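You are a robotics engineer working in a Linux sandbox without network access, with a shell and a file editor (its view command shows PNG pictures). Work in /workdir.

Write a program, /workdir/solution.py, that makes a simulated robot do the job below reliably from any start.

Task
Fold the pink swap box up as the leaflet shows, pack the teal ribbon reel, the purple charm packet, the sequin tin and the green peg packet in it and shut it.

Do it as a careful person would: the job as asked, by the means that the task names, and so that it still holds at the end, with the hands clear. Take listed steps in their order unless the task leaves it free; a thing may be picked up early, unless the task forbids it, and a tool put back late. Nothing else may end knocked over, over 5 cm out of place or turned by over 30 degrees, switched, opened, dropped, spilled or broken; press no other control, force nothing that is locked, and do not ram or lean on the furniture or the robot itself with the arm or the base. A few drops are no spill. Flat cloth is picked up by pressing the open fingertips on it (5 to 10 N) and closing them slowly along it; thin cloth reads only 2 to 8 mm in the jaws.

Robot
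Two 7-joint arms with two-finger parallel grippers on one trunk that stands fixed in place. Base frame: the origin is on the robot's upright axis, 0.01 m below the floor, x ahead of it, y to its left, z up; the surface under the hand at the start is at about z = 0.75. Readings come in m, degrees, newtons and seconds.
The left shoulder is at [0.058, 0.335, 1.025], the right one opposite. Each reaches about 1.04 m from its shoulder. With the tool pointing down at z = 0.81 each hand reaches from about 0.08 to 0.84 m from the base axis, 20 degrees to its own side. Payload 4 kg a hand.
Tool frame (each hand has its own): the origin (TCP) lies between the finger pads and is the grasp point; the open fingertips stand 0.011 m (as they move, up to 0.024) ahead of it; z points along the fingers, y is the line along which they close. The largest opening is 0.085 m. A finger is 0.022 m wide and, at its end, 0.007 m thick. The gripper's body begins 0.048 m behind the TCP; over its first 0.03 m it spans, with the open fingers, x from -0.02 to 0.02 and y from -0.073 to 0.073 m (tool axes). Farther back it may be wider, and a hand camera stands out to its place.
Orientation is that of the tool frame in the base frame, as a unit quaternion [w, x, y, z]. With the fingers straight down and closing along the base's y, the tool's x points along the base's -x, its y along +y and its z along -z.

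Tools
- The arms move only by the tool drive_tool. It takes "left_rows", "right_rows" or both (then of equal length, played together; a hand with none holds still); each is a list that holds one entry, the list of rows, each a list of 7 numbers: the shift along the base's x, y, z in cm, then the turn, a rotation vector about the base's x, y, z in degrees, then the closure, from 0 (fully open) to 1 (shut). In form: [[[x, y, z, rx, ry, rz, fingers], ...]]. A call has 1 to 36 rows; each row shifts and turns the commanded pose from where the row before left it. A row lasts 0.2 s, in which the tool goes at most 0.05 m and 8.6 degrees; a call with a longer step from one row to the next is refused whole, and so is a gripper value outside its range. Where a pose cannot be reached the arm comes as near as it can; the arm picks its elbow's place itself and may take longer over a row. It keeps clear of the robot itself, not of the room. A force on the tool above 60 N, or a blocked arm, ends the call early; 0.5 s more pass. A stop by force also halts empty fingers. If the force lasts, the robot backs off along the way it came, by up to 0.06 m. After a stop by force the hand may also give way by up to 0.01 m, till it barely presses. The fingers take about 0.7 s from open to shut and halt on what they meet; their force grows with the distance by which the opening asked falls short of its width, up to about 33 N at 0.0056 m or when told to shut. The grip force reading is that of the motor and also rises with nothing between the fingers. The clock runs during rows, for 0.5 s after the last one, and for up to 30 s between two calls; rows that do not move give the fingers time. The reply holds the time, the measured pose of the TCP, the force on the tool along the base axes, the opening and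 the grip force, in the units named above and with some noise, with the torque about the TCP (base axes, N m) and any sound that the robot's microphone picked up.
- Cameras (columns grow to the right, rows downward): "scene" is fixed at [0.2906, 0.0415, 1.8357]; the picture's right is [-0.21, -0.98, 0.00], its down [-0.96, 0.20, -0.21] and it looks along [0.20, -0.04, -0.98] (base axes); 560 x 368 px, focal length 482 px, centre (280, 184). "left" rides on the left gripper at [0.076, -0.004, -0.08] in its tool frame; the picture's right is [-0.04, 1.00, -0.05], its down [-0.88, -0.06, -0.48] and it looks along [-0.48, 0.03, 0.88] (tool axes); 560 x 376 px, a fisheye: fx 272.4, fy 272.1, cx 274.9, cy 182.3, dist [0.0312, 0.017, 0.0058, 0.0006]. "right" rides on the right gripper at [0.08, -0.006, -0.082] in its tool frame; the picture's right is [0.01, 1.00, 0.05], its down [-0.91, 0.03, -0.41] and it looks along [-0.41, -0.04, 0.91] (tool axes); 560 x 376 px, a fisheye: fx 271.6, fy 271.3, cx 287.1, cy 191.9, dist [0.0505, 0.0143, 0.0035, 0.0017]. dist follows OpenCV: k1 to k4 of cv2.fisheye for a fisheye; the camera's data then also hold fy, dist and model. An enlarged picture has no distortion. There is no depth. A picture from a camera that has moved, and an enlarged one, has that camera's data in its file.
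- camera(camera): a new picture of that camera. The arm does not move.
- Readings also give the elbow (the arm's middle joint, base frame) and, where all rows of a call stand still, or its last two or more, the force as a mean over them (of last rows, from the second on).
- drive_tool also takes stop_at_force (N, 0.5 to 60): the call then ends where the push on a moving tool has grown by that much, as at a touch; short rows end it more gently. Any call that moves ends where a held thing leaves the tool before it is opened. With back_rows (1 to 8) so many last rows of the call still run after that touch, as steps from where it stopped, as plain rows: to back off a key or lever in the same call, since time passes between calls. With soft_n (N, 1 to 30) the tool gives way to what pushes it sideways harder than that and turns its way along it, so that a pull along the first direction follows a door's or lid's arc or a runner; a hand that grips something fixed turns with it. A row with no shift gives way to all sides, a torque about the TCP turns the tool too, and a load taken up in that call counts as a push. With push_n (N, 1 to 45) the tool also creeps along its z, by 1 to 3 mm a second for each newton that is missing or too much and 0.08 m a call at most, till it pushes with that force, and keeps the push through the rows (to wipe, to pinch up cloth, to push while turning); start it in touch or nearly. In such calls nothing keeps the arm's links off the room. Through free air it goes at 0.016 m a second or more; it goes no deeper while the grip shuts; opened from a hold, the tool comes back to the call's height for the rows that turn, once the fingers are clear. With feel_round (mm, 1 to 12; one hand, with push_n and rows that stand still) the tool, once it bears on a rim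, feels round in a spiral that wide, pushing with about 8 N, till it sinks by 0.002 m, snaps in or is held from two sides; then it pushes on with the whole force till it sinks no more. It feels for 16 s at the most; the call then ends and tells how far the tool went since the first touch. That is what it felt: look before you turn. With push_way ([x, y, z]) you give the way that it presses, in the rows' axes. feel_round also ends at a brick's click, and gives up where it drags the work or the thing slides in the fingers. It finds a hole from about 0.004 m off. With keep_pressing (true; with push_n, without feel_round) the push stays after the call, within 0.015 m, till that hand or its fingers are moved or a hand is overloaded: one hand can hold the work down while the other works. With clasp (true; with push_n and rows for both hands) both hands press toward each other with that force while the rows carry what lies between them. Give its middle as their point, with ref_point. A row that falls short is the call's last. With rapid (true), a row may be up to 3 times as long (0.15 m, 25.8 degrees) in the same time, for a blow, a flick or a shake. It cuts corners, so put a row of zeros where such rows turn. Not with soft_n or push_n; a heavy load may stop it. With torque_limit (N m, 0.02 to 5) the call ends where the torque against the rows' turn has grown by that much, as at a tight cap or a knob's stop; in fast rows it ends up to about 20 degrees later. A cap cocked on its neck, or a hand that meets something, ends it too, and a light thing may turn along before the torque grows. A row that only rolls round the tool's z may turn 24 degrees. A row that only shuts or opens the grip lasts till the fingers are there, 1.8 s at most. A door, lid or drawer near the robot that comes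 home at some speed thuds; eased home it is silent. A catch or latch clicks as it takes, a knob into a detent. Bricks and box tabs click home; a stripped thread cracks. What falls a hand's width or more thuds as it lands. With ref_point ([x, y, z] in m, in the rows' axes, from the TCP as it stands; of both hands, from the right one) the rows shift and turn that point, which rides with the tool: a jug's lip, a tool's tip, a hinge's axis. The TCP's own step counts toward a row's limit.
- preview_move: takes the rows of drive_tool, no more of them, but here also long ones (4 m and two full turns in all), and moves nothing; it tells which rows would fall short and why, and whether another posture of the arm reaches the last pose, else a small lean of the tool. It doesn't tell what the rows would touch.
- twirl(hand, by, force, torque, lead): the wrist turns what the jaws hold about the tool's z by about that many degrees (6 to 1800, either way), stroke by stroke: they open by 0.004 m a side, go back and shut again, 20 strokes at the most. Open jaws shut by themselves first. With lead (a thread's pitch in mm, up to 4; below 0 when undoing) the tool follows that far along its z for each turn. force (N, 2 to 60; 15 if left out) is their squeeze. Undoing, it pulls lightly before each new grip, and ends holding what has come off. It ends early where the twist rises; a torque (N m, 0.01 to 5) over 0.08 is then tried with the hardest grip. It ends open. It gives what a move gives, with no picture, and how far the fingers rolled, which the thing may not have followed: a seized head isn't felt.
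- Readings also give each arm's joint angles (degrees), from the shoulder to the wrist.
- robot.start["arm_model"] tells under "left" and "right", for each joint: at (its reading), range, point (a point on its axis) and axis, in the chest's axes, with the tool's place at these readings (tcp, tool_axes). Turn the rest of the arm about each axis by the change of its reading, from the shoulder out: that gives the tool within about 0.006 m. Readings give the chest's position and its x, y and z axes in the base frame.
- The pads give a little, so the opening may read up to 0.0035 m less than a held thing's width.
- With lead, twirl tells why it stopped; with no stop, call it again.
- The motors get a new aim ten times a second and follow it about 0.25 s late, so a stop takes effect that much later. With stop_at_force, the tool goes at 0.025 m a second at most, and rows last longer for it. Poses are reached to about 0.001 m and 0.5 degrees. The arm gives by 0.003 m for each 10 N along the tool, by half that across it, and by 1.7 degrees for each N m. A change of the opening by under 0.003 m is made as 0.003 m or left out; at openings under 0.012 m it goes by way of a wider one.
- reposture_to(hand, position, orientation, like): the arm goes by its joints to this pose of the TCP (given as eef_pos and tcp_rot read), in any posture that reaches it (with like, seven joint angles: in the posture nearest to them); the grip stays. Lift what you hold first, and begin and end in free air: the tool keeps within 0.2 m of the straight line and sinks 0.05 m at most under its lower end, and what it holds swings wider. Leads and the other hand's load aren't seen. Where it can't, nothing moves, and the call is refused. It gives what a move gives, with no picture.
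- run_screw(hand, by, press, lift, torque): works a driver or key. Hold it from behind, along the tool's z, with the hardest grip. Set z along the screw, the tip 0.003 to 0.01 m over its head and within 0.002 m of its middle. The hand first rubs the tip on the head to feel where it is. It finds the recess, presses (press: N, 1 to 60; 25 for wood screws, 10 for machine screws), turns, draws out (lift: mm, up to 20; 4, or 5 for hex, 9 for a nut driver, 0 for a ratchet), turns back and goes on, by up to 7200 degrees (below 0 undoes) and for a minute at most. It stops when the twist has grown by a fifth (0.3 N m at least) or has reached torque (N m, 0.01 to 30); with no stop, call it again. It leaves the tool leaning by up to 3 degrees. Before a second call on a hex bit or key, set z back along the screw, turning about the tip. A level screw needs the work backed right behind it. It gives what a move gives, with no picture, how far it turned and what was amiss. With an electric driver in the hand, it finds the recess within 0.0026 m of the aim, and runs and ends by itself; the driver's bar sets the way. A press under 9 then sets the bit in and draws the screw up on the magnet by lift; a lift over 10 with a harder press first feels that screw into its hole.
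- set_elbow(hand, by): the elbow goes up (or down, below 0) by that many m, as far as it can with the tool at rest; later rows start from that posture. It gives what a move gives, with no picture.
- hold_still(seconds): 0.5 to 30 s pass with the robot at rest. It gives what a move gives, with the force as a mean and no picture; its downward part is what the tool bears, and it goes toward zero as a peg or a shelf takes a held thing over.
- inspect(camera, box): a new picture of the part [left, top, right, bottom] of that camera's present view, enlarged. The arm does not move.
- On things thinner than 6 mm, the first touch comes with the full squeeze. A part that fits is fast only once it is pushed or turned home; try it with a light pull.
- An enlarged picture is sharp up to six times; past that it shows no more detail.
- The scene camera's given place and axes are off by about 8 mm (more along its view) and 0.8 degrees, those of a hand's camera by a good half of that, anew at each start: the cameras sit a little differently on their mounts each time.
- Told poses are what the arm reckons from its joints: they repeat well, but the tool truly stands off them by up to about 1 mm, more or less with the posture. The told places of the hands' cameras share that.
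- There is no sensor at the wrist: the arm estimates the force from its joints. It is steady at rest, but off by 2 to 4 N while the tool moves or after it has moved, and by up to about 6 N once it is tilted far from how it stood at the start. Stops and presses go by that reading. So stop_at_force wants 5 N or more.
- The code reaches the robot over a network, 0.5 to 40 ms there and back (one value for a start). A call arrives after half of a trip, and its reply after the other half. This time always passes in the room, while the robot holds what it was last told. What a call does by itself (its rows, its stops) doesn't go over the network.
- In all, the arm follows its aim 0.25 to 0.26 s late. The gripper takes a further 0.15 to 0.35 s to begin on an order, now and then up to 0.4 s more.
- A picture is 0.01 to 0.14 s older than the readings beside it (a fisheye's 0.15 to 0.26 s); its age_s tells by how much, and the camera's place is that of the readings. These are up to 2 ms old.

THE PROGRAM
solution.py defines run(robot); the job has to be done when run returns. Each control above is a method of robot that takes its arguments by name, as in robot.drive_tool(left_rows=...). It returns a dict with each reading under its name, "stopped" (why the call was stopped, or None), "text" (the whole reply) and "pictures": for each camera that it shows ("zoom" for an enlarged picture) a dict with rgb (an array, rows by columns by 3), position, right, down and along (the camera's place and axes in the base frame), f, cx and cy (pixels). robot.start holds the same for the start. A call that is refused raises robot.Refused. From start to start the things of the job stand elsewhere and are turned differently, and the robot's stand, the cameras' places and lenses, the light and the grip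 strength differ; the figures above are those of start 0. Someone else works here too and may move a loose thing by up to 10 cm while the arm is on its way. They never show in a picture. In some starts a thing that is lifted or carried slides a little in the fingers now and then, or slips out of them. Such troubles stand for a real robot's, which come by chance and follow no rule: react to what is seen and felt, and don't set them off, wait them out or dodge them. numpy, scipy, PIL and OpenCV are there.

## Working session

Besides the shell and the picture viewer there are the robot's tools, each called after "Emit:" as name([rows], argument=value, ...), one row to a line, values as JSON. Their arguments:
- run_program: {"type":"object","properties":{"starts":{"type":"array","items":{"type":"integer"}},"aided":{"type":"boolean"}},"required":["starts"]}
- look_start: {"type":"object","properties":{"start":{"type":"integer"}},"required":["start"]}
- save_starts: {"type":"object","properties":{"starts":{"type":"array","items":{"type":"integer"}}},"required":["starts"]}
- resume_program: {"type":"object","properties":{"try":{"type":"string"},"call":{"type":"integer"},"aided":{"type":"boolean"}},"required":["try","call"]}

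Start 0 reads:
time_s: 0.0
left_eef_pos: [0.5012, 0.2091, 1.027]
left_tcp_rot: [0.0, 0.0, 1.0, 0.0]
left_contact_force: [0.0, 0.0, 0.0]
left_ft_torque: [0.0, 0.0, 0.0]
left_finger_gap: 0.0853
left_grasp_force: 0.0
left_joint angles: [-17.8, 30.8, -54.6, 82.1, 25.0, 79.9, 142.7]
left_elbow: [0.259, 0.4021, 1.389]
right_eef_pos: [0.4228, -0.181, 1.0647]
right_tcp_rot: [0.0, 0.001, 1.0, 0.0]
right_contact_force: [0.0, 0.0, 0.0]
right_ft_torque: [0.0, 0.0, 0.0]
right_finger_gap: 0.0853
right_grasp_force: 0.1
right_joint angles: [-8.7, 15.5, -40.6, 88.9, 10.2, 79.3, 147.2]
right_elbow: [0.1661, -0.3531, 1.4309]
chest position: [0.0001, -0.0001, 1.0248]
chest axes: [[1.0, -0.0003, 0.0], [0.0003, 1.0, 0.0], [0.0, 0.0, 1.0]]
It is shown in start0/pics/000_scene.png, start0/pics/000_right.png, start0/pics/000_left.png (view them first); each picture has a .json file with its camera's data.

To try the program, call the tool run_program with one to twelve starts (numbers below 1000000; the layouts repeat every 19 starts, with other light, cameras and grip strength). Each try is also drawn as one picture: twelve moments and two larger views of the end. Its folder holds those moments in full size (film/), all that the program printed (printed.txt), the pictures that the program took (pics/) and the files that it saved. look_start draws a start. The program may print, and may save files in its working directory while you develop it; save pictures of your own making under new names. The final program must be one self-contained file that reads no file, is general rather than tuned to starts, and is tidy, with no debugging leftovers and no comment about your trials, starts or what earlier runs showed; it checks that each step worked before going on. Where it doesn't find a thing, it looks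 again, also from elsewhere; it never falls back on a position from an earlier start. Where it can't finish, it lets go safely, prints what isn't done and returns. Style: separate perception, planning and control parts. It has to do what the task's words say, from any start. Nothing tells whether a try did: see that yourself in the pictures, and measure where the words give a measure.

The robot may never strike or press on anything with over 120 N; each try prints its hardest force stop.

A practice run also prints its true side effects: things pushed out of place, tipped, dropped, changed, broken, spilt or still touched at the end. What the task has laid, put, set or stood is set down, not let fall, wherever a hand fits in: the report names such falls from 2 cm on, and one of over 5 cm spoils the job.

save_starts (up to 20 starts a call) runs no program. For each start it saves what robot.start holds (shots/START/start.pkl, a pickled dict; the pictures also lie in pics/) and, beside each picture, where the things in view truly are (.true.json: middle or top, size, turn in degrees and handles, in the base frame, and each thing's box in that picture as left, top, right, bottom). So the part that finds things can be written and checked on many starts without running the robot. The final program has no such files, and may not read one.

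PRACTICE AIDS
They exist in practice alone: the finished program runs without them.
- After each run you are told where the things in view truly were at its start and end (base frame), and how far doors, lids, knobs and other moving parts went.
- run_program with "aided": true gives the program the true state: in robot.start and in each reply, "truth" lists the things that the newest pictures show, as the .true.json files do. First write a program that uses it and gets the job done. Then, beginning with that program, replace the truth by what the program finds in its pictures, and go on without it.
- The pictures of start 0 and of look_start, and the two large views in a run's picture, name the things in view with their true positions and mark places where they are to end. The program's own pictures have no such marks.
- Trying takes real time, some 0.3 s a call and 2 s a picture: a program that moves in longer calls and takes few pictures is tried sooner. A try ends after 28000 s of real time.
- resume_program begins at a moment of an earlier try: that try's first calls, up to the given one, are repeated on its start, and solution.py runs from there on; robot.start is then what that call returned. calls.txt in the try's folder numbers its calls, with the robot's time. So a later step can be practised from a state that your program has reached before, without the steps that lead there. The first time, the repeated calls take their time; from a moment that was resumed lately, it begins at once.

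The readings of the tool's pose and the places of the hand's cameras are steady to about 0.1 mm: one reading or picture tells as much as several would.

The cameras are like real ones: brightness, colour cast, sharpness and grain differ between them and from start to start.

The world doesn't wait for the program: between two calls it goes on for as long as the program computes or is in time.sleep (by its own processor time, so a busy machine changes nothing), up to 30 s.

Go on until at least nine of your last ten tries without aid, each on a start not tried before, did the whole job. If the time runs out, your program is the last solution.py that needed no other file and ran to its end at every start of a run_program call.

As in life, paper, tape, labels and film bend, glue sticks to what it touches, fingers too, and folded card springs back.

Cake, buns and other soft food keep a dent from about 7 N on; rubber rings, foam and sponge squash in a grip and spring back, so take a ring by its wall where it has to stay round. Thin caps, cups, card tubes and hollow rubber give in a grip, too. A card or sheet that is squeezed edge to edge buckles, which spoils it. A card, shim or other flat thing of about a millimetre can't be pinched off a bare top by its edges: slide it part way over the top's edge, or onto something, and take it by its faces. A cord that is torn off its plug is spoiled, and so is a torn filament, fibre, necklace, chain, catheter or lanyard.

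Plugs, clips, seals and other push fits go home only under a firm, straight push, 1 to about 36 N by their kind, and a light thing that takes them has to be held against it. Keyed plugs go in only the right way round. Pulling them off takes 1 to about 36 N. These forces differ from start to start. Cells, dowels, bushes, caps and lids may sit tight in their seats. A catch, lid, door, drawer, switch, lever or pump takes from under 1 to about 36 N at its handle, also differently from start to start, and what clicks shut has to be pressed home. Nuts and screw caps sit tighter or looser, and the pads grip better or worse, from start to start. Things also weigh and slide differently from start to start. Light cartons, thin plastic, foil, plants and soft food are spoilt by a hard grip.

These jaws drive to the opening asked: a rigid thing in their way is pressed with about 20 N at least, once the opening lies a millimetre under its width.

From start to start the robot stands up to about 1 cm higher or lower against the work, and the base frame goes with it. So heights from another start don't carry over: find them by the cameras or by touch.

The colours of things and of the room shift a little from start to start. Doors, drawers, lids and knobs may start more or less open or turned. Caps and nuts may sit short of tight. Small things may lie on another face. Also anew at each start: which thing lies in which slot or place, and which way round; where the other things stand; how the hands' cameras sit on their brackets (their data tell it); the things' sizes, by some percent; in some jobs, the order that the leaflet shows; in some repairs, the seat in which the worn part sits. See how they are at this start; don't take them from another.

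```bash
cd /workdir; ls -laR . | head -50; cat start0/pics/*.json; nproc; python3 -c "import cv2,scipy,numpy;print(cv2.__version__,scipy.__version__,numpy.__version__)"; pip list 2>/dev/null
```

```text
.:
total 16
drwxr-xr-x  4 agent agent 4096 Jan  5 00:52 .
drwxr-xr-x 22 root  root  4096 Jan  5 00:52 ..
drwxr-xr-x  2 agent agent 4096 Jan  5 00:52 pics
drwxr-xr-x  3 agent agent 4096 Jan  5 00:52 start0

./pics:
total 8
drwxr-xr-x 2 agent agent 4096 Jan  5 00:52 .
drwxr-xr-x 4 agent agent 4096 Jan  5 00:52 ..

./start0:
total 12
drwxr-xr-x 3 agent agent 4096 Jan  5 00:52 .
drwxr-xr-x 4 agent agent 4096 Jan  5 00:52 ..
drwxr-xr-x 2 agent agent 4096 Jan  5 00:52 pics

./start0/pics:
total 888
drwxr-xr-x 2 agent agent   4096 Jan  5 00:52 .
drwxr-xr-x 3 agent agent   4096 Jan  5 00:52 ..
-rw-r--r-- 1 agent agent    270 Jan  1  1970 000_left.json
-rw-r--r-- 1 agent agent 261835 Jan  1  1970 000_left.png
-rw-r--r-- 1 agent agent    273 Jan  1  1970 000_right.json
-rw-r--r-- 1 agent agent 304254 Jan  1  1970 000_right.png
-rw-r--r-- 1 agent agent    199 Jan  1  1970 000_scene.json
-rw-r--r-- 1 agent agent 315920 Jan  1  1970 000_scene.png
{"position": [0.4246, 0.2057, 1.1073], "right": [0.0379, 0.998, 0.0516], "down": [0.8777, -0.058, 0.4758], "along": [0.4778, 0.0272, -0.8781], "f": 272.4, "cx": 274.9, "cy": 182.3, "fy": 272.1, "dist": [0.0312, 0.017, 0.0058, 0.0006], "model": "fisheye", "age_s": 0.188}{"position": [0.3432, -0.187, 1.1466], "right": [-0.0101, 0.9986, -0.0519], "down": [0.9109, 0.0306, 0.4115], "along": [0.4124, -0.0432, -0.91], "f": 271.6, "cx": 287.1, "cy": 191.9, "fy": 271.3, "dist": [0.0505, 0.0143, 0.0035, 0.0017], "model": "fisheye", "age_s": 0.189}{"position": [0.2906, 0.0415, 1.8357], "right": [-0.2052, -0.9787, 0.0], "down": [-0.9573, 0.2007, -0.2081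], "along": [0.2037, -0.0427, -0.9781], "f": 481.7, "cx": 280.0, "cy": 184.0, "age_s": 0.107}2
4.12.0 1.16.1 2.3.5
```

View /workdir/start0/pics/000_scene.png

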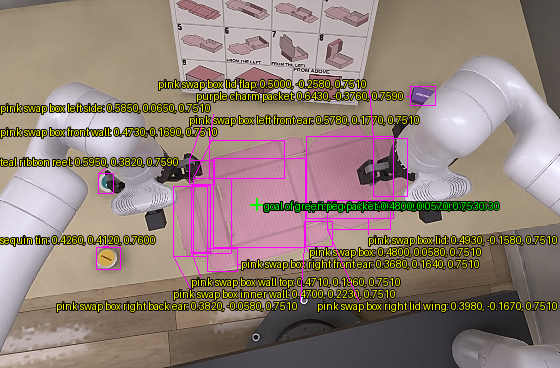

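View /workdir/start0/pics/000_left.png

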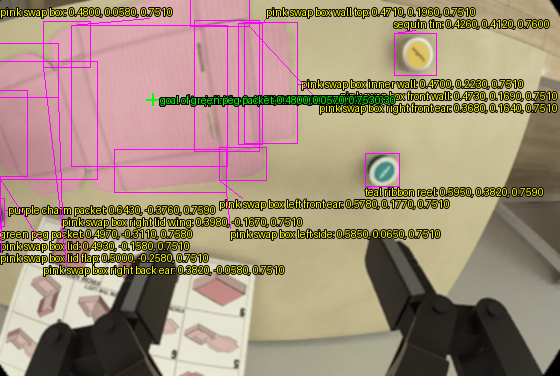

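View /workdir/start0/pics/000_right.png

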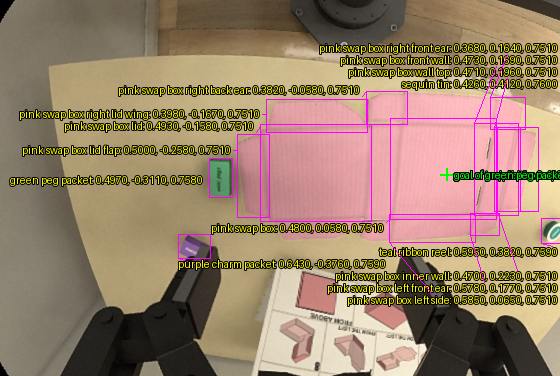

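Emit:
save_starts(starts=[0,1,2,3,4,5,6,7,8,9,10,11,12,13,14,15,16,17,18])

```text
shots/0: start.pkl, pics/000_scene.true.json, pics/000_right.true.json, pics/000_left.true.json
shots/1: start.pkl, pics/000_scene.true.json, pics/000_right.true.json, pics/000_left.true.json
shots/2: start.pkl, pics/000_scene.true.json, pics/000_right.true.json, pics/000_left.true.json
shots/3: start.pkl, pics/000_scene.true.json, pics/000_right.true.json, pics/000_left.true.json
shots/4: start.pkl, pics/000_scene.true.json, pics/000_right.true.json, pics/000_left.true.json
shots/5: start.pkl, pics/000_scene.true.json, pics/000_right.true.json, pics/000_left.true.json
shots/6: start.pkl, pics/000_scene.true.json, pics/000_right.true.json, pics/000_left.true.json
shots/7: start.pkl, pics/000_scene.true.json, pics/000_right.true.json, pics/000_left.true.json
shots/8: start.pkl, pics/000_scene.true.json, pics/000_right.true.json, pics/000_left.true.json
shots/9: start.pkl, pics/000_scene.true.json, pics/000_right.true.json, pics/000_left.true.json
shots/10: start.pkl, pics/000_scene.true.json, pics/000_right.true.json, pics/000_left.true.json
shots/11: start.pkl, pics/000_scene.true.json, pics/000_right.true.json, pics/000_left.true.json
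shots/12: start.pkl, pics/000_scene.true.json, pics/000_right.true.json, pics/000_left.true.json
shots/13: start.pkl, pics/000_scene.true.json, pics/000_right.true.json, pics/000_left.true.json
shots/14: start.pkl, pics/000_scene.true.json, pics/000_right.true.json, pics/000_left.true.json
shots/15: start.pkl, pics/000_scene.true.json, pics/000_right.true.json, pics/000_left.true.json
shots/16: start.pkl, pics/000_scene.true.json, pics/000_right.true.json, pics/000_left.true.json
shots/17: start.pkl, pics/000_scene.true.json, pics/000_right.true.json, pics/000_left.true.json
shots/18: start.pkl, pics/000_scene.true.json, pics/000_right.true.json, pics/000_left.true.json
```

```bash
cd /workdir; ls -R shots | head -40; cat shots/0/pics/*scene.true.json
```

```text
shots:
0
1
10
11
12
13
14
15
16
17
18
2
3
4
5
6
7
8
9

shots/0:
pics
start.pkl

shots/0/pics:
000_left.json
000_left.png
000_left.true.json
000_right.json
000_right.png
000_right.true.json
000_scene.json
000_scene.png
000_scene.true.json

shots/1:
pics
start.pkl

{"time_s": 0.0, "things": [{"name": "pink swap box", "centre": [0.48, 0.058, 0.751], "size": [0.163, 0.173, 0.003], "yaw": -176.0, "tilt": 0, "foot_top_z": [0.75, 0.753], "box": [213, 158, 305, 247]}, {"name": "teal ribbon reel", "centre": [0.595, 0.382, 0.759], "size": [0.048, 0.048, 0.018], "yaw": 146.0, "tilt": 0, "foot_top_z": [0.75, 0.768], "box": [98, 173, 113, 193]}, {"name": "pink swap box inside", "top": [0.48, 0.057, 0.753], "size": [0.136, 0.136], "yaw": -176.0}, {"name": "purple charm packet", "centre": [0.643, -0.376, 0.759], "size": [0.052, 0.035, 0.019], "yaw": -118.0, "tilt": 0, "foot_top_z": [0.75, 0.769], "box": [410, 86, 435, 105]}, {"name": "sequin tin", "centre": [0.426, 0.412, 0.76], "size": [0.047, 0.047, 0.019], "yaw": 52.0, "tilt":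 0, "foot_top_z": [0.75, 0.769], "box": [96, 247, 120, 269]}, {"name": "green peg packet", "centre": [0.497, -0.311, 0.758], "size": [0.059, 0.034, 0.017], "yaw": 176.0, "tilt": 0, "foot_top_z": [0.75, 0.767]}, {"name": "pink swap box wall top", "centre": [0.471, 0.196, 0.751], "moves": "turns", "axis": [1.0, 0.06, 0.0], "pivot": [0.472, 0.193, 0.751], "now": -0.0, "shut_open": [90.0, 0.0], "box": [191, 185, 210, 252]}, {"name": "pink swap box inner wall", "centre": [0.47, 0.223, 0.751], "handles": [[0.469, 0.239, 0.751]], "moves": "turns", "axis": [1.0, 0.06, 0.0], "pivot": [0.471, 0.199, 0.751], "now": 0.0, "shut_open": [90.0, 0.0], "box": [173, 186, 207, 256]}, {"name": "pink swap box front wall", "centre": [0.473, 0.169, 0.751], "moves": "turns", "axis": [1.0, 0.06, 0.0], "pivot": [0.475, 0.145, 0.751], "now": -0.0, "shut_open": [90.0, 0.0], "box": [193, 178, 231, 253]}, {"name": "pink swap box left front ear", "centre": [0.578, 0.177, 0.751], "handles": [[0.567, 0.199, 0.751]], "moves": "turns", "axis": [1.0, 0.06, 0.0], "pivot": [0.581, 0.148, 0.751], "now": -0.0, "shut_open": [90.0, 0.0], "box": [189, 160, 214, 184]}, {"name": "pink swap box right front ear", "centre": [0.368, 0.164, 0.751], "handles": [[0.37, 0.187, 0.751]], "moves": "turns", "axis": [1.0, 0.06, 0.0], "pivot": [0.369, 0.135, 0.751], "now": -0.0, "shut_open": [90.0, 0.0], "box": [207, 248, 237, 271]}, {"name": "pink swap box right lid wing", "centre": [0.398, -0.167, 0.751], "handles": [[0.386, -0.178, 0.751]], "moves": "turns", "axis": [-0.06, 1.0, 0.0], "pivot": [0.417, -0.162, 0.751], "now": 0.0, "shut_open": [90.0, 0.0], "box": [327, 200, 390, 229]}, {"name": "pink swap box lid", "centre": [0.493, -0.158, 0.751], "moves": "turns", "axis": [-1.0, -0.06, 0.0], "pivot": [0.488, -0.076, 0.751], "now":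 0.0, "shut_open": [90.0, 0.0], "box": [306, 136, 393, 218]}, {"name": "pink swap box left side", "centre": [0.585, 0.065, 0.751], "moves": "turns", "axis": [0.06, -1.0, 0.0], "pivot": [0.561, 0.063, 0.751], "now": 0.0, "shut_open": [90.0, 0.0], "box": [209, 140, 284, 178]}, {"name": "pink swap box lid flap", "centre": [0.5, -0.258, 0.751], "handles": [[0.501, -0.271, 0.751]], "moves": "turns", "axis": [-1.0, -0.06, 0.0], "pivot": [0.499, -0.239, 0.751], "now": 0.0, "shut_open": [90.0, 0.0], "box": [373, 138, 407, 196]}, {"name": "pink swap box right back ear", "centre": [0.382, -0.058, 0.751], "handles": [[0.387, -0.078, 0.751]], "moves": "turns", "axis": [-1.0, -0.06, 0.0], "pivot": [0.379, -0.031, 0.751], "now": 0.0, "shut_open": [90.0, 0.0], "box": [304, 221, 332, 246]}]}
```

```bash
cd /workdir; cat > /tmp/mont.py <<'E'
import sys,cv2,numpy as np
def mont(files,out,cols=3,scale=1.0):
    ims=[cv2.imread(f) if isinstance(f,str) else f for f in files]
    ims=[cv2.resize(i,None,fx=scale,fy=scale,interpolation=cv2.INTER_CUBIC if scale>1 else cv2.INTER_AREA) for i in ims]
    h=max(i.shape[0] for i in ims);w=max(i.shape[1] for i in ims)
    rows=(len(ims)+cols-1)//cols
    M=np.zeros((rows*h,cols*w,3),np.uint8)
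    for k,i in enumerate(ims):
        M[k//cols*h:k//cols*h+i.shape[0],k%cols*w:k%cols*w+i.shape[1]]=i
    cv2.imwrite(out,M)
if __name__=="__main__":
    mont(sys.argv[4:],sys.argv[1],int(sys.argv[2]),float(sys.argv[3]))
E
mkdir -p dev v; cp /tmp/mont.py dev/
python3 dev/mont.py v/a.png 3 1 $(for i in 0 1 2 3 4 5 6 7 8; do echo shots/$i/pics/000_scene.png; done)
python3 dev/mont.py v/b.png 3 1 $(for i in 9 10 11 12 13 14 15 16 17 18; do echo shots/$i/pics/000_scene.png; done)
python3 - <<'E'
import json,pickle
for s in range(19):
    T={}
    for c in ['scene','left','right']:
        for t in json.load(open(f'shots/{s}/pics/000_{c}.true.json'))['things']: T[t['name']]=t
    print('---',s)
    for n,t in T.items():
        if 'moves' not in t: print(n,t.get('centre',t.get('top')),t['size'],t['yaw'],t.get('foot_top_z'))
    print(sorted(n[14:] for n,t in T.items() if 'moves' in t))
d=pickle.load(open('shots/0/start.pkl','rb'))
for k,v in d.items():
    if k!='pictures': print(k,v)
print(d['pictures']['left'].keys())
E
```

```text
--- 0
pink swap box [0.48, 0.058, 0.751] [0.163, 0.173, 0.003] -176.0 [0.75, 0.753]
teal ribbon reel [0.595, 0.382, 0.759] [0.048, 0.048, 0.018] 146.0 [0.75, 0.768]
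pink swap box inside [0.48, 0.057, 0.753] [0.136, 0.136] -176.0 None
purple charm packet [0.643, -0.376, 0.759] [0.052, 0.035, 0.019] -118.0 [0.75, 0.769]
sequin tin [0.426, 0.412, 0.76] [0.047, 0.047, 0.019] 52.0 [0.75, 0.769]
green peg packet [0.497, -0.311, 0.758] [0.059, 0.034, 0.017] 176.0 [0.75, 0.767]
['front wall', 'inner wall', 'left front ear', 'left side', 'lid', 'lid flap', 'right back ear', 'right front ear', 'right lid wing', 'wall top']
--- 1
pink swap box [0.507, -0.028, 0.746] [0.163, 0.173, 0.003] -176.0 [0.744, 0.747]
teal ribbon reel [0.609, 0.172, 0.754] [0.045, 0.045, 0.018] -108.0 [0.744, 0.763]
pink swap box inside [0.507, -0.03, 0.747] [0.136, 0.136] -176.0 None
purple charm packet [0.825, 0.2, 0.753] [0.059, 0.039, 0.018] 134.0 [0.744, 0.762]
sequin tin [0.328, -0.415, 0.754] [0.049, 0.049, 0.019] 6.0 [0.744, 0.764]
green peg packet [0.43, -0.486, 0.754] [0.062, 0.035, 0.019] 22.0 [0.744, 0.764]
['back wall', 'front wall', 'inner wall', 'left lid wing', 'lid', 'lid flap', 'right back ear', 'right front ear', 'right lid wing', 'wall top']
--- 2
pink swap box [0.49, 0.122, 0.738] [0.163, 0.173, 0.003] 155.0 [0.736, 0.739]
teal ribbon reel [0.768, 0.26, 0.746] [0.052, 0.052, 0.02] 122.0 [0.736, 0.756]
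pink swap box inside [0.489, 0.121, 0.739] [0.136, 0.136] 155.0 None
purple charm packet [0.536, -0.256, 0.745] [0.059, 0.04, 0.017] 35.0 [0.736, 0.754]
sequin tin [0.697, -0.413, 0.746] [0.047, 0.047, 0.02] 55.0 [0.736, 0.756]
green peg packet [0.374, 0.346, 0.745] [0.056, 0.032, 0.018] 167.0 [0.736, 0.754]
['front wall', 'inner wall', 'left front ear', 'left lid wing', 'lid', 'lid flap', 'right front ear', 'right lid wing', 'right side', 'wall top']
--- 3
pink swap box [0.651, -0.078, 0.732] [0.163, 0.173, 0.003] 163.0 [0.73, 0.733]
teal ribbon reel [0.571, 0.129, 0.74] [0.045, 0.045, 0.019] -70.0 [0.73, 0.75]
pink swap box inside [0.65, -0.08, 0.733] [0.136, 0.136] 163.0 None
purple charm packet [0.803, -0.53, 0.739] [0.053, 0.036, 0.018] -82.0 [0.73, 0.748]
sequin tin [0.673, 0.239, 0.739] [0.05, 0.05, 0.018] -127.0 [0.73, 0.748]
green peg packet [0.481, -0.498, 0.739] [0.057, 0.032, 0.018] -66.0 [0.73, 0.748]
['back wall', 'left back ear', 'left lid wing', 'lid', 'lid flap', 'right back ear', 'right front ear', 'right lid wing', 'right side', 'wall top']
--- 4
pink swap box [0.403, 0.144, 0.74] [0.163, 0.173, 0.003] 176.0 [0.739, 0.742]
teal ribbon reel [0.498, -0.17, 0.748] [0.05, 0.05, 0.019] 130.0 [0.739, 0.757]
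pink swap box inside [0.403, 0.143, 0.742] [0.136, 0.136] 176.0 None
purple charm packet [0.349, 0.444, 0.748] [0.058, 0.039, 0.019] -146.0 [0.739, 0.758]
sequin tin [0.609, 0.437, 0.749] [0.049, 0.049, 0.02] -64.0 [0.739, 0.759]
green peg packet [0.589, -0.348, 0.748] [0.063, 0.036, 0.019] 144.0 [0.739, 0.758]
['back wall', 'front wall', 'inner wall', 'left back ear', 'left front ear', 'left lid wing', 'lid', 'lid flap', 'right lid wing', 'wall top']
--- 5
pink swap box [0.493, 0.102, 0.733] [0.163, 0.173, 0.003] -159.0 [0.731, 0.734]
teal ribbon reel [0.634, 0.286, 0.741] [0.048, 0.048, 0.019] 174.0 [0.731, 0.75]
pink swap box inside [0.494, 0.1, 0.734] [0.136, 0.136] -159.0 None
purple charm packet [0.834, 0.324, 0.74] [0.057, 0.038, 0.018] -97.0 [0.731, 0.75]
sequin tin [0.363, -0.269, 0.741] [0.047, 0.047, 0.02] 164.0 [0.731, 0.751]
green peg packet [0.373, -0.128, 0.74] [0.057, 0.032, 0.018] 5.0 [0.731, 0.749]
['back wall', 'front wall', 'inner wall', 'left front ear', 'lid', 'lid flap', 'right back ear', 'right front ear', 'right lid wing', 'wall top']
--- 6
pink swap box [0.4, 0.136, 0.746] [0.163, 0.173, 0.003] 170.0 [0.745, 0.748]
teal ribbon reel [0.402, 0.498, 0.755] [0.049, 0.049, 0.02] 150.0 [0.745, 0.765]
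pink swap box inside [0.4, 0.134, 0.748] [0.136, 0.136] 170.0 None
purple charm packet [0.577, -0.122, 0.754] [0.057, 0.038, 0.018] -158.0 [0.745, 0.763]
sequin tin [0.455, -0.303, 0.754] [0.052, 0.052, 0.018] -136.0 [0.745, 0.763]
green peg packet [0.4, 0.375, 0.753] [0.065, 0.037, 0.017] -105.0 [0.745, 0.761]
['back wall', 'front wall', 'inner wall', 'left back ear', 'left front ear', 'left lid wing', 'lid', 'lid flap', 'right front ear', 'wall top']
--- 7
pink swap box [0.518, -0.134, 0.737] [0.163, 0.173, 0.003] -175.0 [0.735, 0.738]
teal ribbon reel [0.554, -0.576, 0.745] [0.048, 0.048, 0.019] -37.0 [0.735, 0.754]
pink swap box inside [0.519, -0.136, 0.738] [0.136, 0.136] -175.0 None
purple charm packet [0.684, 0.081, 0.744] [0.059, 0.04, 0.018] -19.0 [0.735, 0.753]
sequin tin [0.46, -0.522, 0.745] [0.045, 0.045, 0.018] 178.0 [0.735, 0.754]
green peg packet [0.573, 0.115, 0.745] [0.06, 0.034, 0.019] 162.0 [0.735, 0.754]
['front wall', 'inner wall', 'left front ear', 'left side', 'lid', 'lid flap', 'right front ear', 'right lid wing', 'right side', 'wall top']
--- 8
pink swap box [0.506, -0.081, 0.744] [0.163, 0.173, 0.003] -9.0 [0.743, 0.746]
teal ribbon reel [0.555, -0.381, 0.753] [0.051, 0.051, 0.02] -37.0 [0.743, 0.762]
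pink swap box inside [0.507, -0.079, 0.746] [0.136, 0.136] -9.0 None
purple charm packet [0.757, 0.379, 0.752] [0.057, 0.039, 0.017] 137.0 [0.743, 0.76]
sequin tin [0.372, -0.297, 0.752] [0.05, 0.05, 0.019] 35.0 [0.743, 0.762]
green peg packet [0.627, 0.373, 0.751] [0.056, 0.032, 0.017] -50.0 [0.743, 0.76]
['back wall', 'front wall', 'inner wall', 'left back ear', 'left lid wing', 'lid', 'lid flap', 'right front ear', 'right lid wing', 'wall top']
--- 9
pink swap box [0.544, 0.028, 0.739] [0.163, 0.173, 0.003] 174.0 [0.738, 0.741]
teal ribbon reel [0.51, 0.476, 0.747] [0.046, 0.046, 0.019] -5.0 [0.738, 0.757]
pink swap box inside [0.543, 0.026, 0.741] [0.136, 0.136] 174.0 None
purple charm packet [0.651, -0.362, 0.747] [0.059, 0.039, 0.018] -75.0 [0.738, 0.756]
sequin tin [0.438, 0.31, 0.747] [0.047, 0.047, 0.018] 5.0 [0.738, 0.755]
green peg packet [0.754, -0.32, 0.746] [0.06, 0.034, 0.017] -76.0 [0.738, 0.755]
['back wall', 'inner wall', 'left back ear', 'left lid wing', 'lid', 'lid flap', 'right back ear', 'right front ear', 'right lid wing', 'wall top']
--- 10
pink swap box [0.484, -0.096, 0.744] [0.163, 0.173, 0.003] -20.0 [0.743, 0.746]
teal ribbon reel [0.745, -0.366, 0.752] [0.052, 0.052, 0.019] 37.0 [0.743, 0.762]
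pink swap box inside [0.484, -0.094, 0.746] [0.136, 0.136] -20.0 None
purple charm packet [0.494, 0.484, 0.752] [0.055, 0.037, 0.018] 62.0 [0.743, 0.761]
sequin tin [0.48, 0.365, 0.753] [0.052, 0.052, 0.019] -105.0 [0.743, 0.762]
green peg packet [0.454, -0.385, 0.752] [0.057, 0.033, 0.018] -6.0 [0.743, 0.761]
['back wall', 'front wall', 'inner wall', 'left back ear', 'left front ear', 'left lid wing', 'lid', 'lid flap', 'right lid wing', 'wall top']
--- 11
pink swap box [0.55, 0.12, 0.748] [0.163, 0.173, 0.003] -145.0 [0.746, 0.749]
teal ribbon reel [0.622, -0.252, 0.756] [0.051, 0.051, 0.019] 84.0 [0.746, 0.766]
pink swap box inside [0.551, 0.119, 0.749] [0.136, 0.136] -145.0 None
purple charm packet [0.514, 0.512, 0.756] [0.058, 0.039, 0.019] -59.0 [0.746, 0.765]
sequin tin [0.473, -0.148, 0.757] [0.047, 0.047, 0.021] 66.0 [0.746, 0.767]
green peg packet [0.616, 0.403, 0.755] [0.06, 0.034, 0.018] -43.0 [0.746, 0.764]
['back wall', 'front wall', 'inner wall', 'left front ear', 'lid', 'right back ear', 'right front ear', 'right lid wing', 'right side', 'wall top']
--- 12
pink swap box [0.502, 0.056, 0.733] [0.163, 0.173, 0.003] 171.0 [0.731, 0.734]
teal ribbon reel [0.709, 0.387, 0.741] [0.046, 0.046, 0.018] 100.0 [0.731, 0.75]
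pink swap box inside [0.502, 0.054, 0.734] [0.136, 0.136] 171.0 None
purple charm packet [0.603, -0.313, 0.741] [0.052, 0.035, 0.019] 100.0 [0.731, 0.75]
sequin tin [0.744, -0.311, 0.741] [0.05, 0.05, 0.018] 29.0 [0.731, 0.75]
green peg packet [0.437, 0.433, 0.741] [0.056, 0.032, 0.019] 29.0 [0.731, 0.751]
['back wall', 'front wall', 'inner wall', 'left back ear', 'left lid wing', 'lid', 'lid flap', 'right back ear', 'right lid wing', 'wall top']
--- 13
pink swap box [0.562, 0.046, 0.747] [0.163, 0.173, 0.003] 16.0 [0.745, 0.748]
teal ribbon reel [0.639, -0.229, 0.754] [0.047, 0.047, 0.018] -65.0 [0.745, 0.763]
pink swap box inside [0.562, 0.047, 0.748] [0.136, 0.136] 16.0 None
purple charm packet [0.715, -0.443, 0.755] [0.055, 0.037, 0.018] -29.0 [0.745, 0.764]
sequin tin [0.695, 0.368, 0.755] [0.052, 0.052, 0.019] -113.0 [0.745, 0.765]
green peg packet [0.488, 0.444, 0.754] [0.063, 0.036, 0.018] 50.0 [0.745, 0.763]
['back wall', 'left back ear', 'left front ear', 'left lid wing', 'left side', 'lid', 'lid flap', 'right back ear', 'right lid wing', 'right side']
--- 14
pink swap box [0.52, 0.113, 0.744] [0.163, 0.173, 0.003] 162.0 [0.742, 0.745]
teal ribbon reel [0.549, 0.36, 0.752] [0.045, 0.045, 0.019] -75.0 [0.742, 0.761]
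pink swap box inside [0.52, 0.112, 0.745] [0.136, 0.136] 162.0 None
purple charm packet [0.814, -0.235, 0.751] [0.052, 0.035, 0.017] -134.0 [0.742, 0.76]
sequin tin [0.637, 0.348, 0.752] [0.048, 0.048, 0.019] 94.0 [0.742, 0.761]
green peg packet [0.635, -0.285, 0.752] [0.06, 0.034, 0.018] 116.0 [0.742, 0.761]
['back wall', 'front wall', 'inner wall', 'left lid wing', 'lid', 'lid flap', 'right front ear', 'right lid wing', 'right side', 'wall top']
--- 15
pink swap box [0.579, 0.137, 0.733] [0.163, 0.173, 0.003] -150.0 [0.732, 0.735]
teal ribbon reel [0.511, 0.513, 0.741] [0.048, 0.048, 0.019] -2.0 [0.732, 0.751]
pink swap box inside [0.58, 0.135, 0.735] [0.136, 0.136] -150.0 None
purple charm packet [0.384, 0.374, 0.741] [0.059, 0.039, 0.019] 8.0 [0.732, 0.751]
sequin tin [0.561, -0.271, 0.742] [0.045, 0.045, 0.02] 41.0 [0.732, 0.752]
green peg packet [0.725, -0.22, 0.741] [0.06, 0.034, 0.018] -169.0 [0.732, 0.75]
['back wall', 'front wall', 'inner wall', 'left front ear', 'left side', 'right back ear', 'right front ear', 'right lid wing', 'right side', 'wall top']
--- 16
pink swap box [0.482, 0.017, 0.74] [0.163, 0.173, 0.003] -150.0 [0.738, 0.741]
teal ribbon reel [0.474, 0.262, 0.748] [0.051, 0.051, 0.02] -112.0 [0.738, 0.758]
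pink swap box inside [0.483, 0.016, 0.741] [0.136, 0.136] -150.0 None
purple charm packet [0.484, -0.36, 0.747] [0.052, 0.035, 0.017] -49.0 [0.738, 0.755]
sequin tin [0.706, 0.224, 0.747] [0.047, 0.047, 0.018] 162.0 [0.738, 0.756]
green peg packet [0.455, -0.531, 0.748] [0.058, 0.033, 0.019] 117.0 [0.738, 0.757]
['front wall', 'inner wall', 'left front ear', 'left side', 'lid', 'lid flap', 'right back ear', 'right front ear', 'right lid wing', 'wall top']
--- 17
pink swap box [0.584, 0.108, 0.748] [0.163, 0.173, 0.003] 155.0 [0.747, 0.75]
teal ribbon reel [0.653, 0.38, 0.757] [0.048, 0.048, 0.021] 154.0 [0.747, 0.767]
pink swap box inside [0.583, 0.107, 0.75] [0.136, 0.136] 155.0 None
purple charm packet [0.607, -0.224, 0.755] [0.057, 0.038, 0.017] -50.0 [0.747, 0.763]
sequin tin [0.431, 0.22, 0.756] [0.05, 0.05, 0.018] -102.0 [0.747, 0.765]
green peg packet [0.559, -0.327, 0.755] [0.059, 0.034, 0.017] -18.0 [0.747, 0.764]
['back wall', 'front wall', 'left back ear', 'left lid wing', 'lid', 'lid flap', 'right back ear', 'right front ear', 'right lid wing', 'right side']
--- 18
pink swap box [0.496, 0.243, 0.747] [0.163, 0.173, 0.003] -170.0 [0.745, 0.748]
teal ribbon reel [0.331, 0.603, 0.754] [0.05, 0.05, 0.018] -108.0 [0.745, 0.764]
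pink swap box inside [0.496, 0.241, 0.748] [0.136, 0.136] -170.0 None
purple charm packet [0.375, 0.028, 0.755] [0.052, 0.035, 0.019] -67.0 [0.745, 0.764]
sequin tin [0.644, -0.121, 0.755] [0.047, 0.047, 0.019] -52.0 [0.745, 0.765]
green peg packet [0.404, 0.517, 0.754] [0.06, 0.034, 0.017] 35.0 [0.745, 0.762]
['back wall', 'front wall', 'inner wall', 'left front ear', 'lid', 'right back ear', 'right front ear', 'right lid wing', 'right side', 'wall top']
stopped None
text time_s: 0.0
left_eef_pos: [0.5012, 0.2091, 1.027]
left_tcp_rot: [0.0, 0.0, 1.0, 0.0]
left_contact_force: [0.0, 0.0, 0.0]
left_ft_torque: [0.0, 0.0, 0.0]
left_finger_gap: 0.0853
left_grasp_force: 0.0
left_joint angles: [-17.8, 30.8, -54.6, 82.1, 25.0, 79.9, 142.7]
left_elbow: [0.259, 0.4021, 1.389]
right_eef_pos: [0.4228, -0.181, 1.0647]
right_tcp_rot: [0.0, 0.001, 1.0, 0.0]
right_contact_force: [0.0, 0.0, 0.0]
right_ft_torque: [0.0, 0.0, 0.0]
right_finger_gap: 0.0853
right_grasp_force: 0.1
right_joint angles: [-8.7, 15.5, -40.6, 88.9, 10.2, 79.3, 147.2]
right_elbow: [0.1661, -0.3531, 1.4309]
chest position: [0.0001, -0.0001, 1.0248]
chest axes: [[1.0, -0.0003, 0.0], [0.0003, 1.0, 0.0], [0.0, 0.0, 1.0]]
time_s 0.0
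left_eef_pos [0.5012, 0.2091, 1.027]
left_tcp_rot [0.0, 0.0, 1.0, 0.0]
left_contact_force [0.0, 0.0, 0.0]
left_ft_torque [0.0, 0.0, 0.0]
left_finger_gap 0.0853
left_grasp_force 0.0
left_joint angles [-17.8, 30.8, -54.6, 82.1, 25.0, 79.9, 142.7]
left_elbow [0.259, 0.4021, 1.389]
right_eef_pos [0.4228, -0.181, 1.0647]
right_tcp_rot [0.0, 0.001, 1.0, 0.0]
right_contact_force [0.0, 0.0, 0.0]
right_ft_torque [0.0, 0.0, 0.0]
right_finger_gap 0.0853
right_grasp_force 0.1
right_joint angles [-8.7, 15.5, -40.6, 88.9, 10.2, 79.3, 147.2]
right_elbow [0.1661, -0.3531, 1.4309]
chest position [0.0001, -0.0001, 1.0248]
chest axes [[1.0, -0.0003, 0.0], [0.0003, 1.0, 0.0], [0.0, 0.0, 1.0]]
arm_model {'left': {'at': [-17.79, 30.8, -54.59, 82.05, 25.05, 79.92, 142.74], 'range': [[-175.0, 175.0], [-126.0, 126.0], [-175.0, 175.0], [2.0, 145.0], [-175.0, 175.0], [-117.0, 117.0], [-175.0, 175.0]], 'point': [[0.06, 0.33, -0.1284], [0.0584, 0.3351, 0.0], [0.159, 0.3741, 0.1807], [0.2584, 0.4021, 0.3641], [0.4186, 0.273, 0.3302], [0.5015, 0.2097, 0.3117], [0.5013, 0.2094, 0.1442]], 'axis': [[0.0, 0.0, -1.0], [-0.3056, 0.9522, 0.0], [0.4875, 0.1565, 0.859], [0.4896, 0.7656, -0.4173], [0.7834, -0.5964, -0.1751], [0.6056, 0.7957, -0.0005], [-0.0004, -0.0004, -1.0]], 'slides': [False, False, False, False, False, False, False], 'tcp': [0.5012, 0.2094, 0.0022], 'tool_axes': [[-1.0, 0.0003, 0.0004], [0.0003, 1.0, -0.0004], [-0.0004, -0.0004, -1.0]]}, 'right': {'at': [-8.7, 15.52, -40.55, 88.93, 10.25, 79.34, 147.24], 'range': [[-175.0, 175.0], [-126.0, 126.0], [-175.0, 175.0], [2.0, 145.0], [-175.0, 175.0], [-117.0, 117.0], [-175.0, 175.0]], 'point': [[0.06, -0.33, -0.1284], [0.0592, -0.3353, 0.0], [0.1139, -0.3501, 0.2027], [0.1663, -0.3533, 0.4065], [0.3354, -0.2372, 0.369], [0.4229, -0.1808, 0.3494],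 [0.4229, -0.1807, 0.1819]], 'axis': [[0.0, 0.0, 1.0], [0.1512, 0.9885, 0.0], [-0.2645, 0.0405, -0.9635], [-0.5043, 0.8458, 0.174], [-0.8268, -0.5311, 0.1853], [-0.5406, 0.8413, -0.0009], [-0.0003, 0.0009, 1.0]], 'slides': [False, False, False, False, False, False, False], 'tcp': [0.4229, -0.1809, 0.0399], 'tool_axes': [[-1.0, 0.0006, -0.0003], [0.0006, 1.0, -0.0008], [0.0003, -0.0009, -1.0]]}}
dict_keys(['position', 'right', 'down', 'along', 'f', 'cx', 'cy', 'fy', 'dist', 'model', 'age_s', 'rgb'])
```

View /workdir/v/a.png

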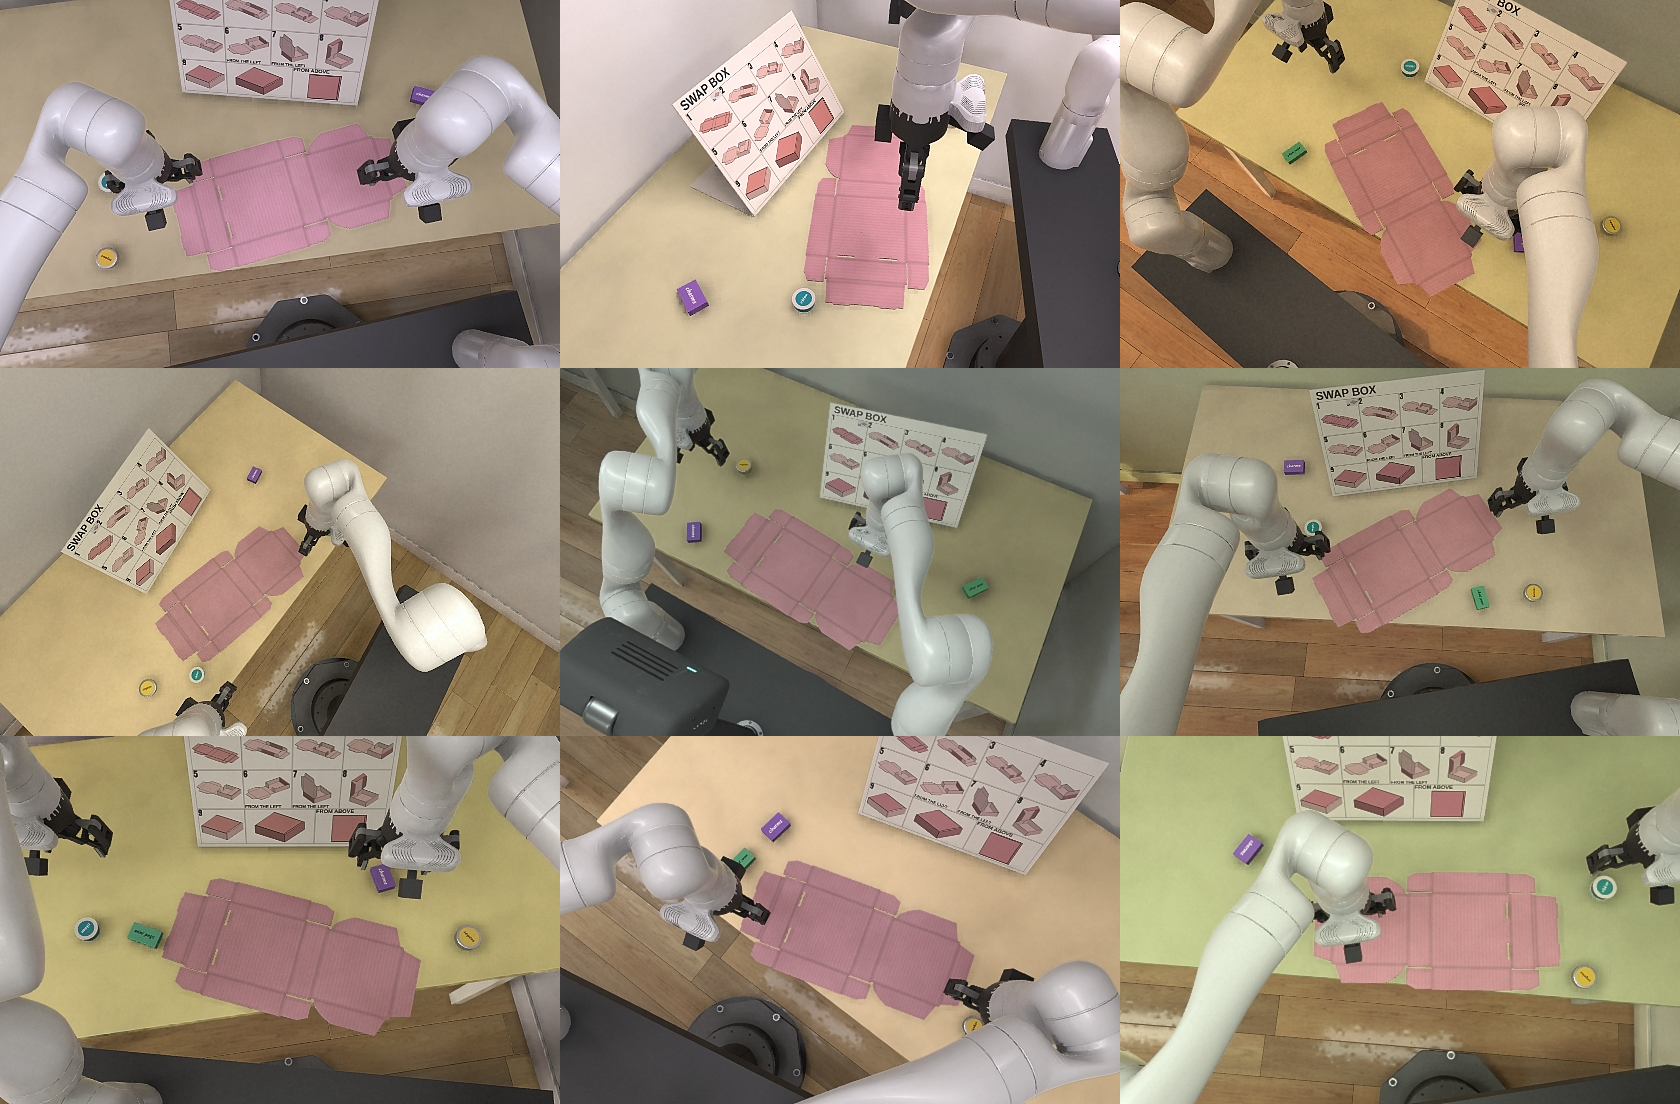

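View /workdir/v/b.png

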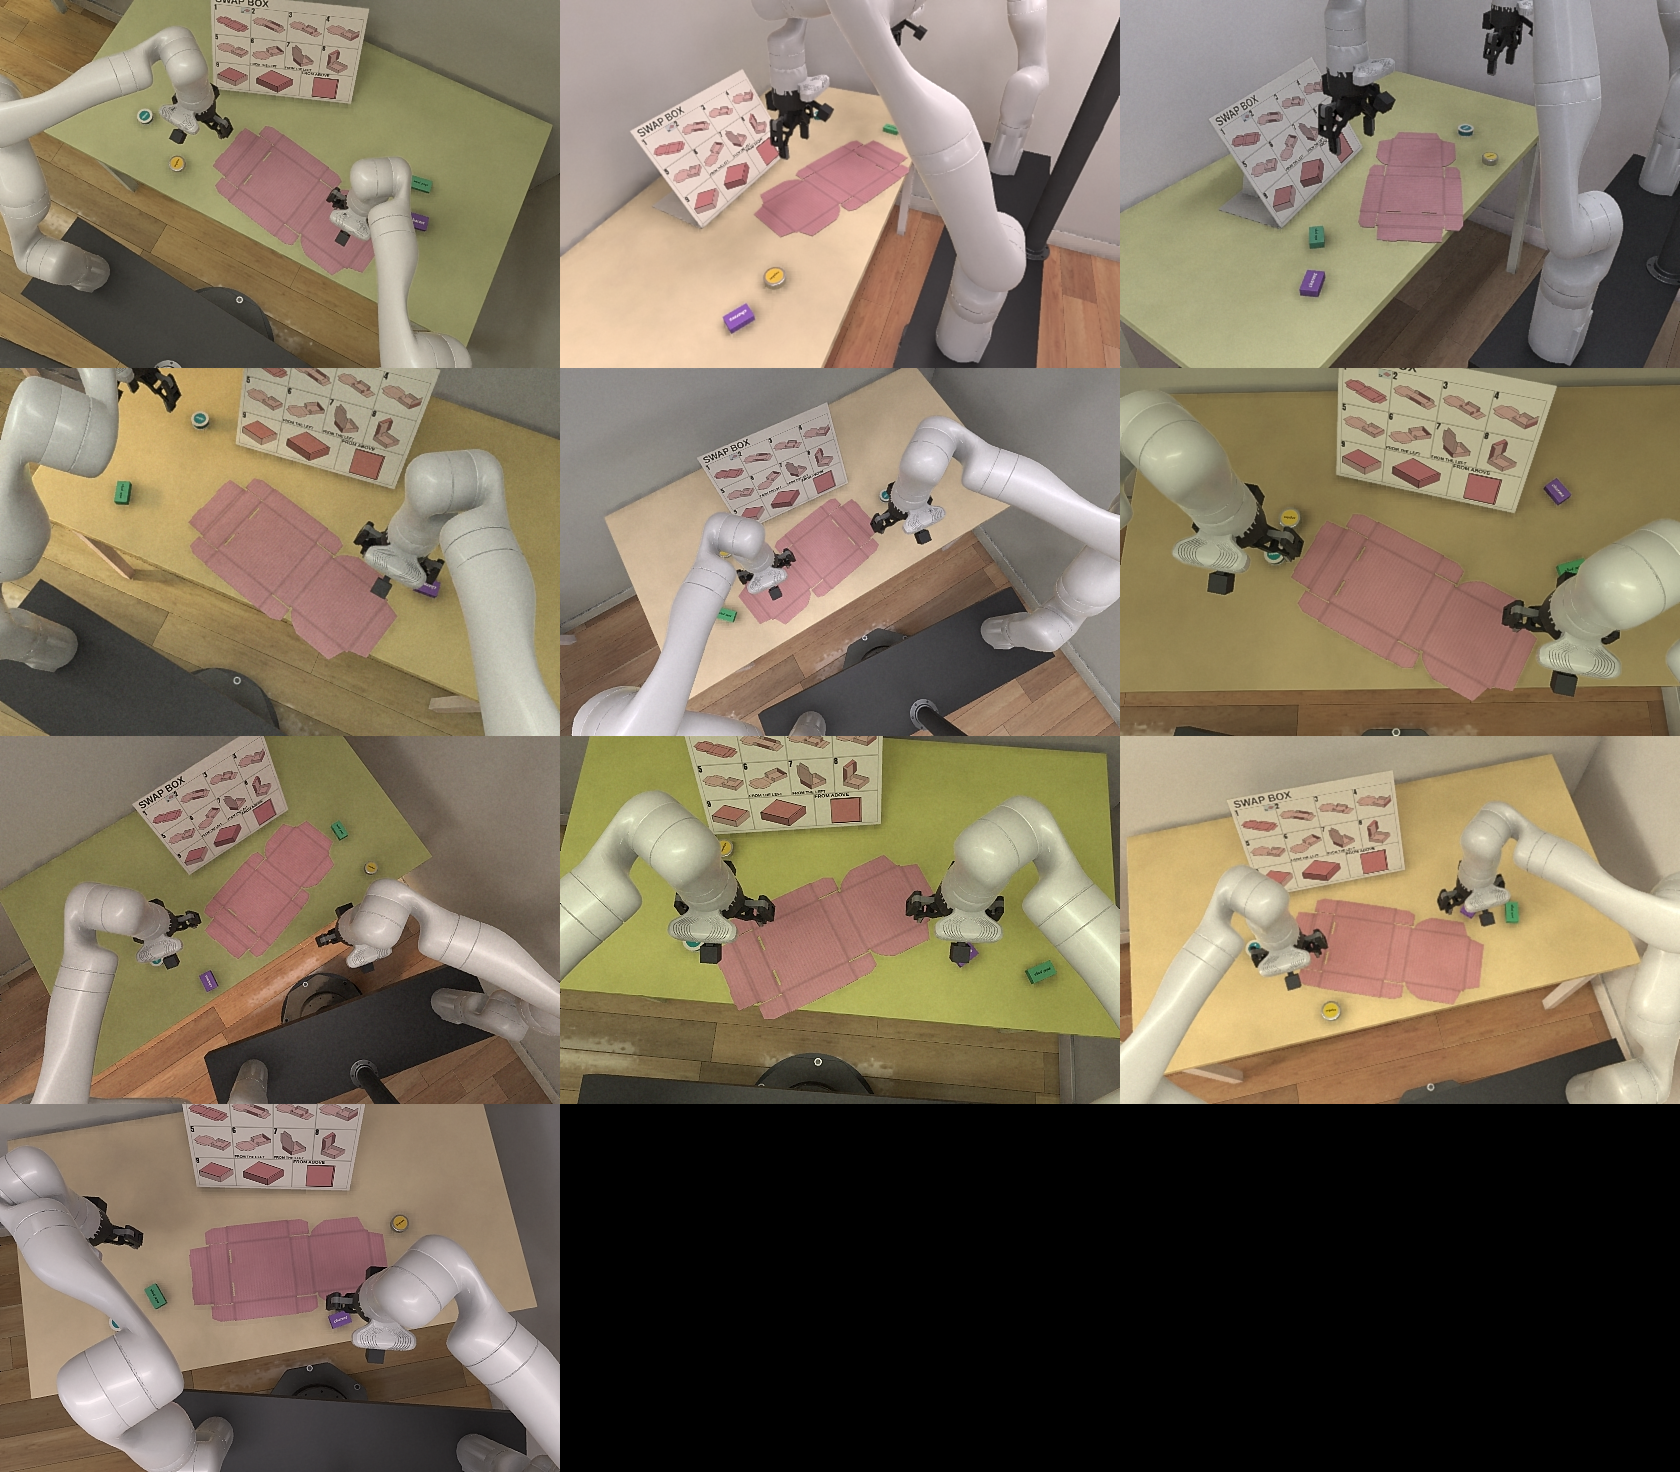

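```bash
cd /workdir; cat > solution.py <<'E'
import numpy as np, json
def run(robot):
    print(json.dumps(robot.start.get('truth')))
    for b in [[185,0,375,130],[190,15,290,80],[270,10,370,75],[195,55,295,125],[275,50,375,120],[190,110,390,270],[190,170,290,270],[290,115,390,215],[240,140,340,240]]:
        r=robot.inspect(camera='scene',box=b)
        print(r['text'], r['pictures']['zoom']['rgb'].shape)
E
```

```text
(no output)
```

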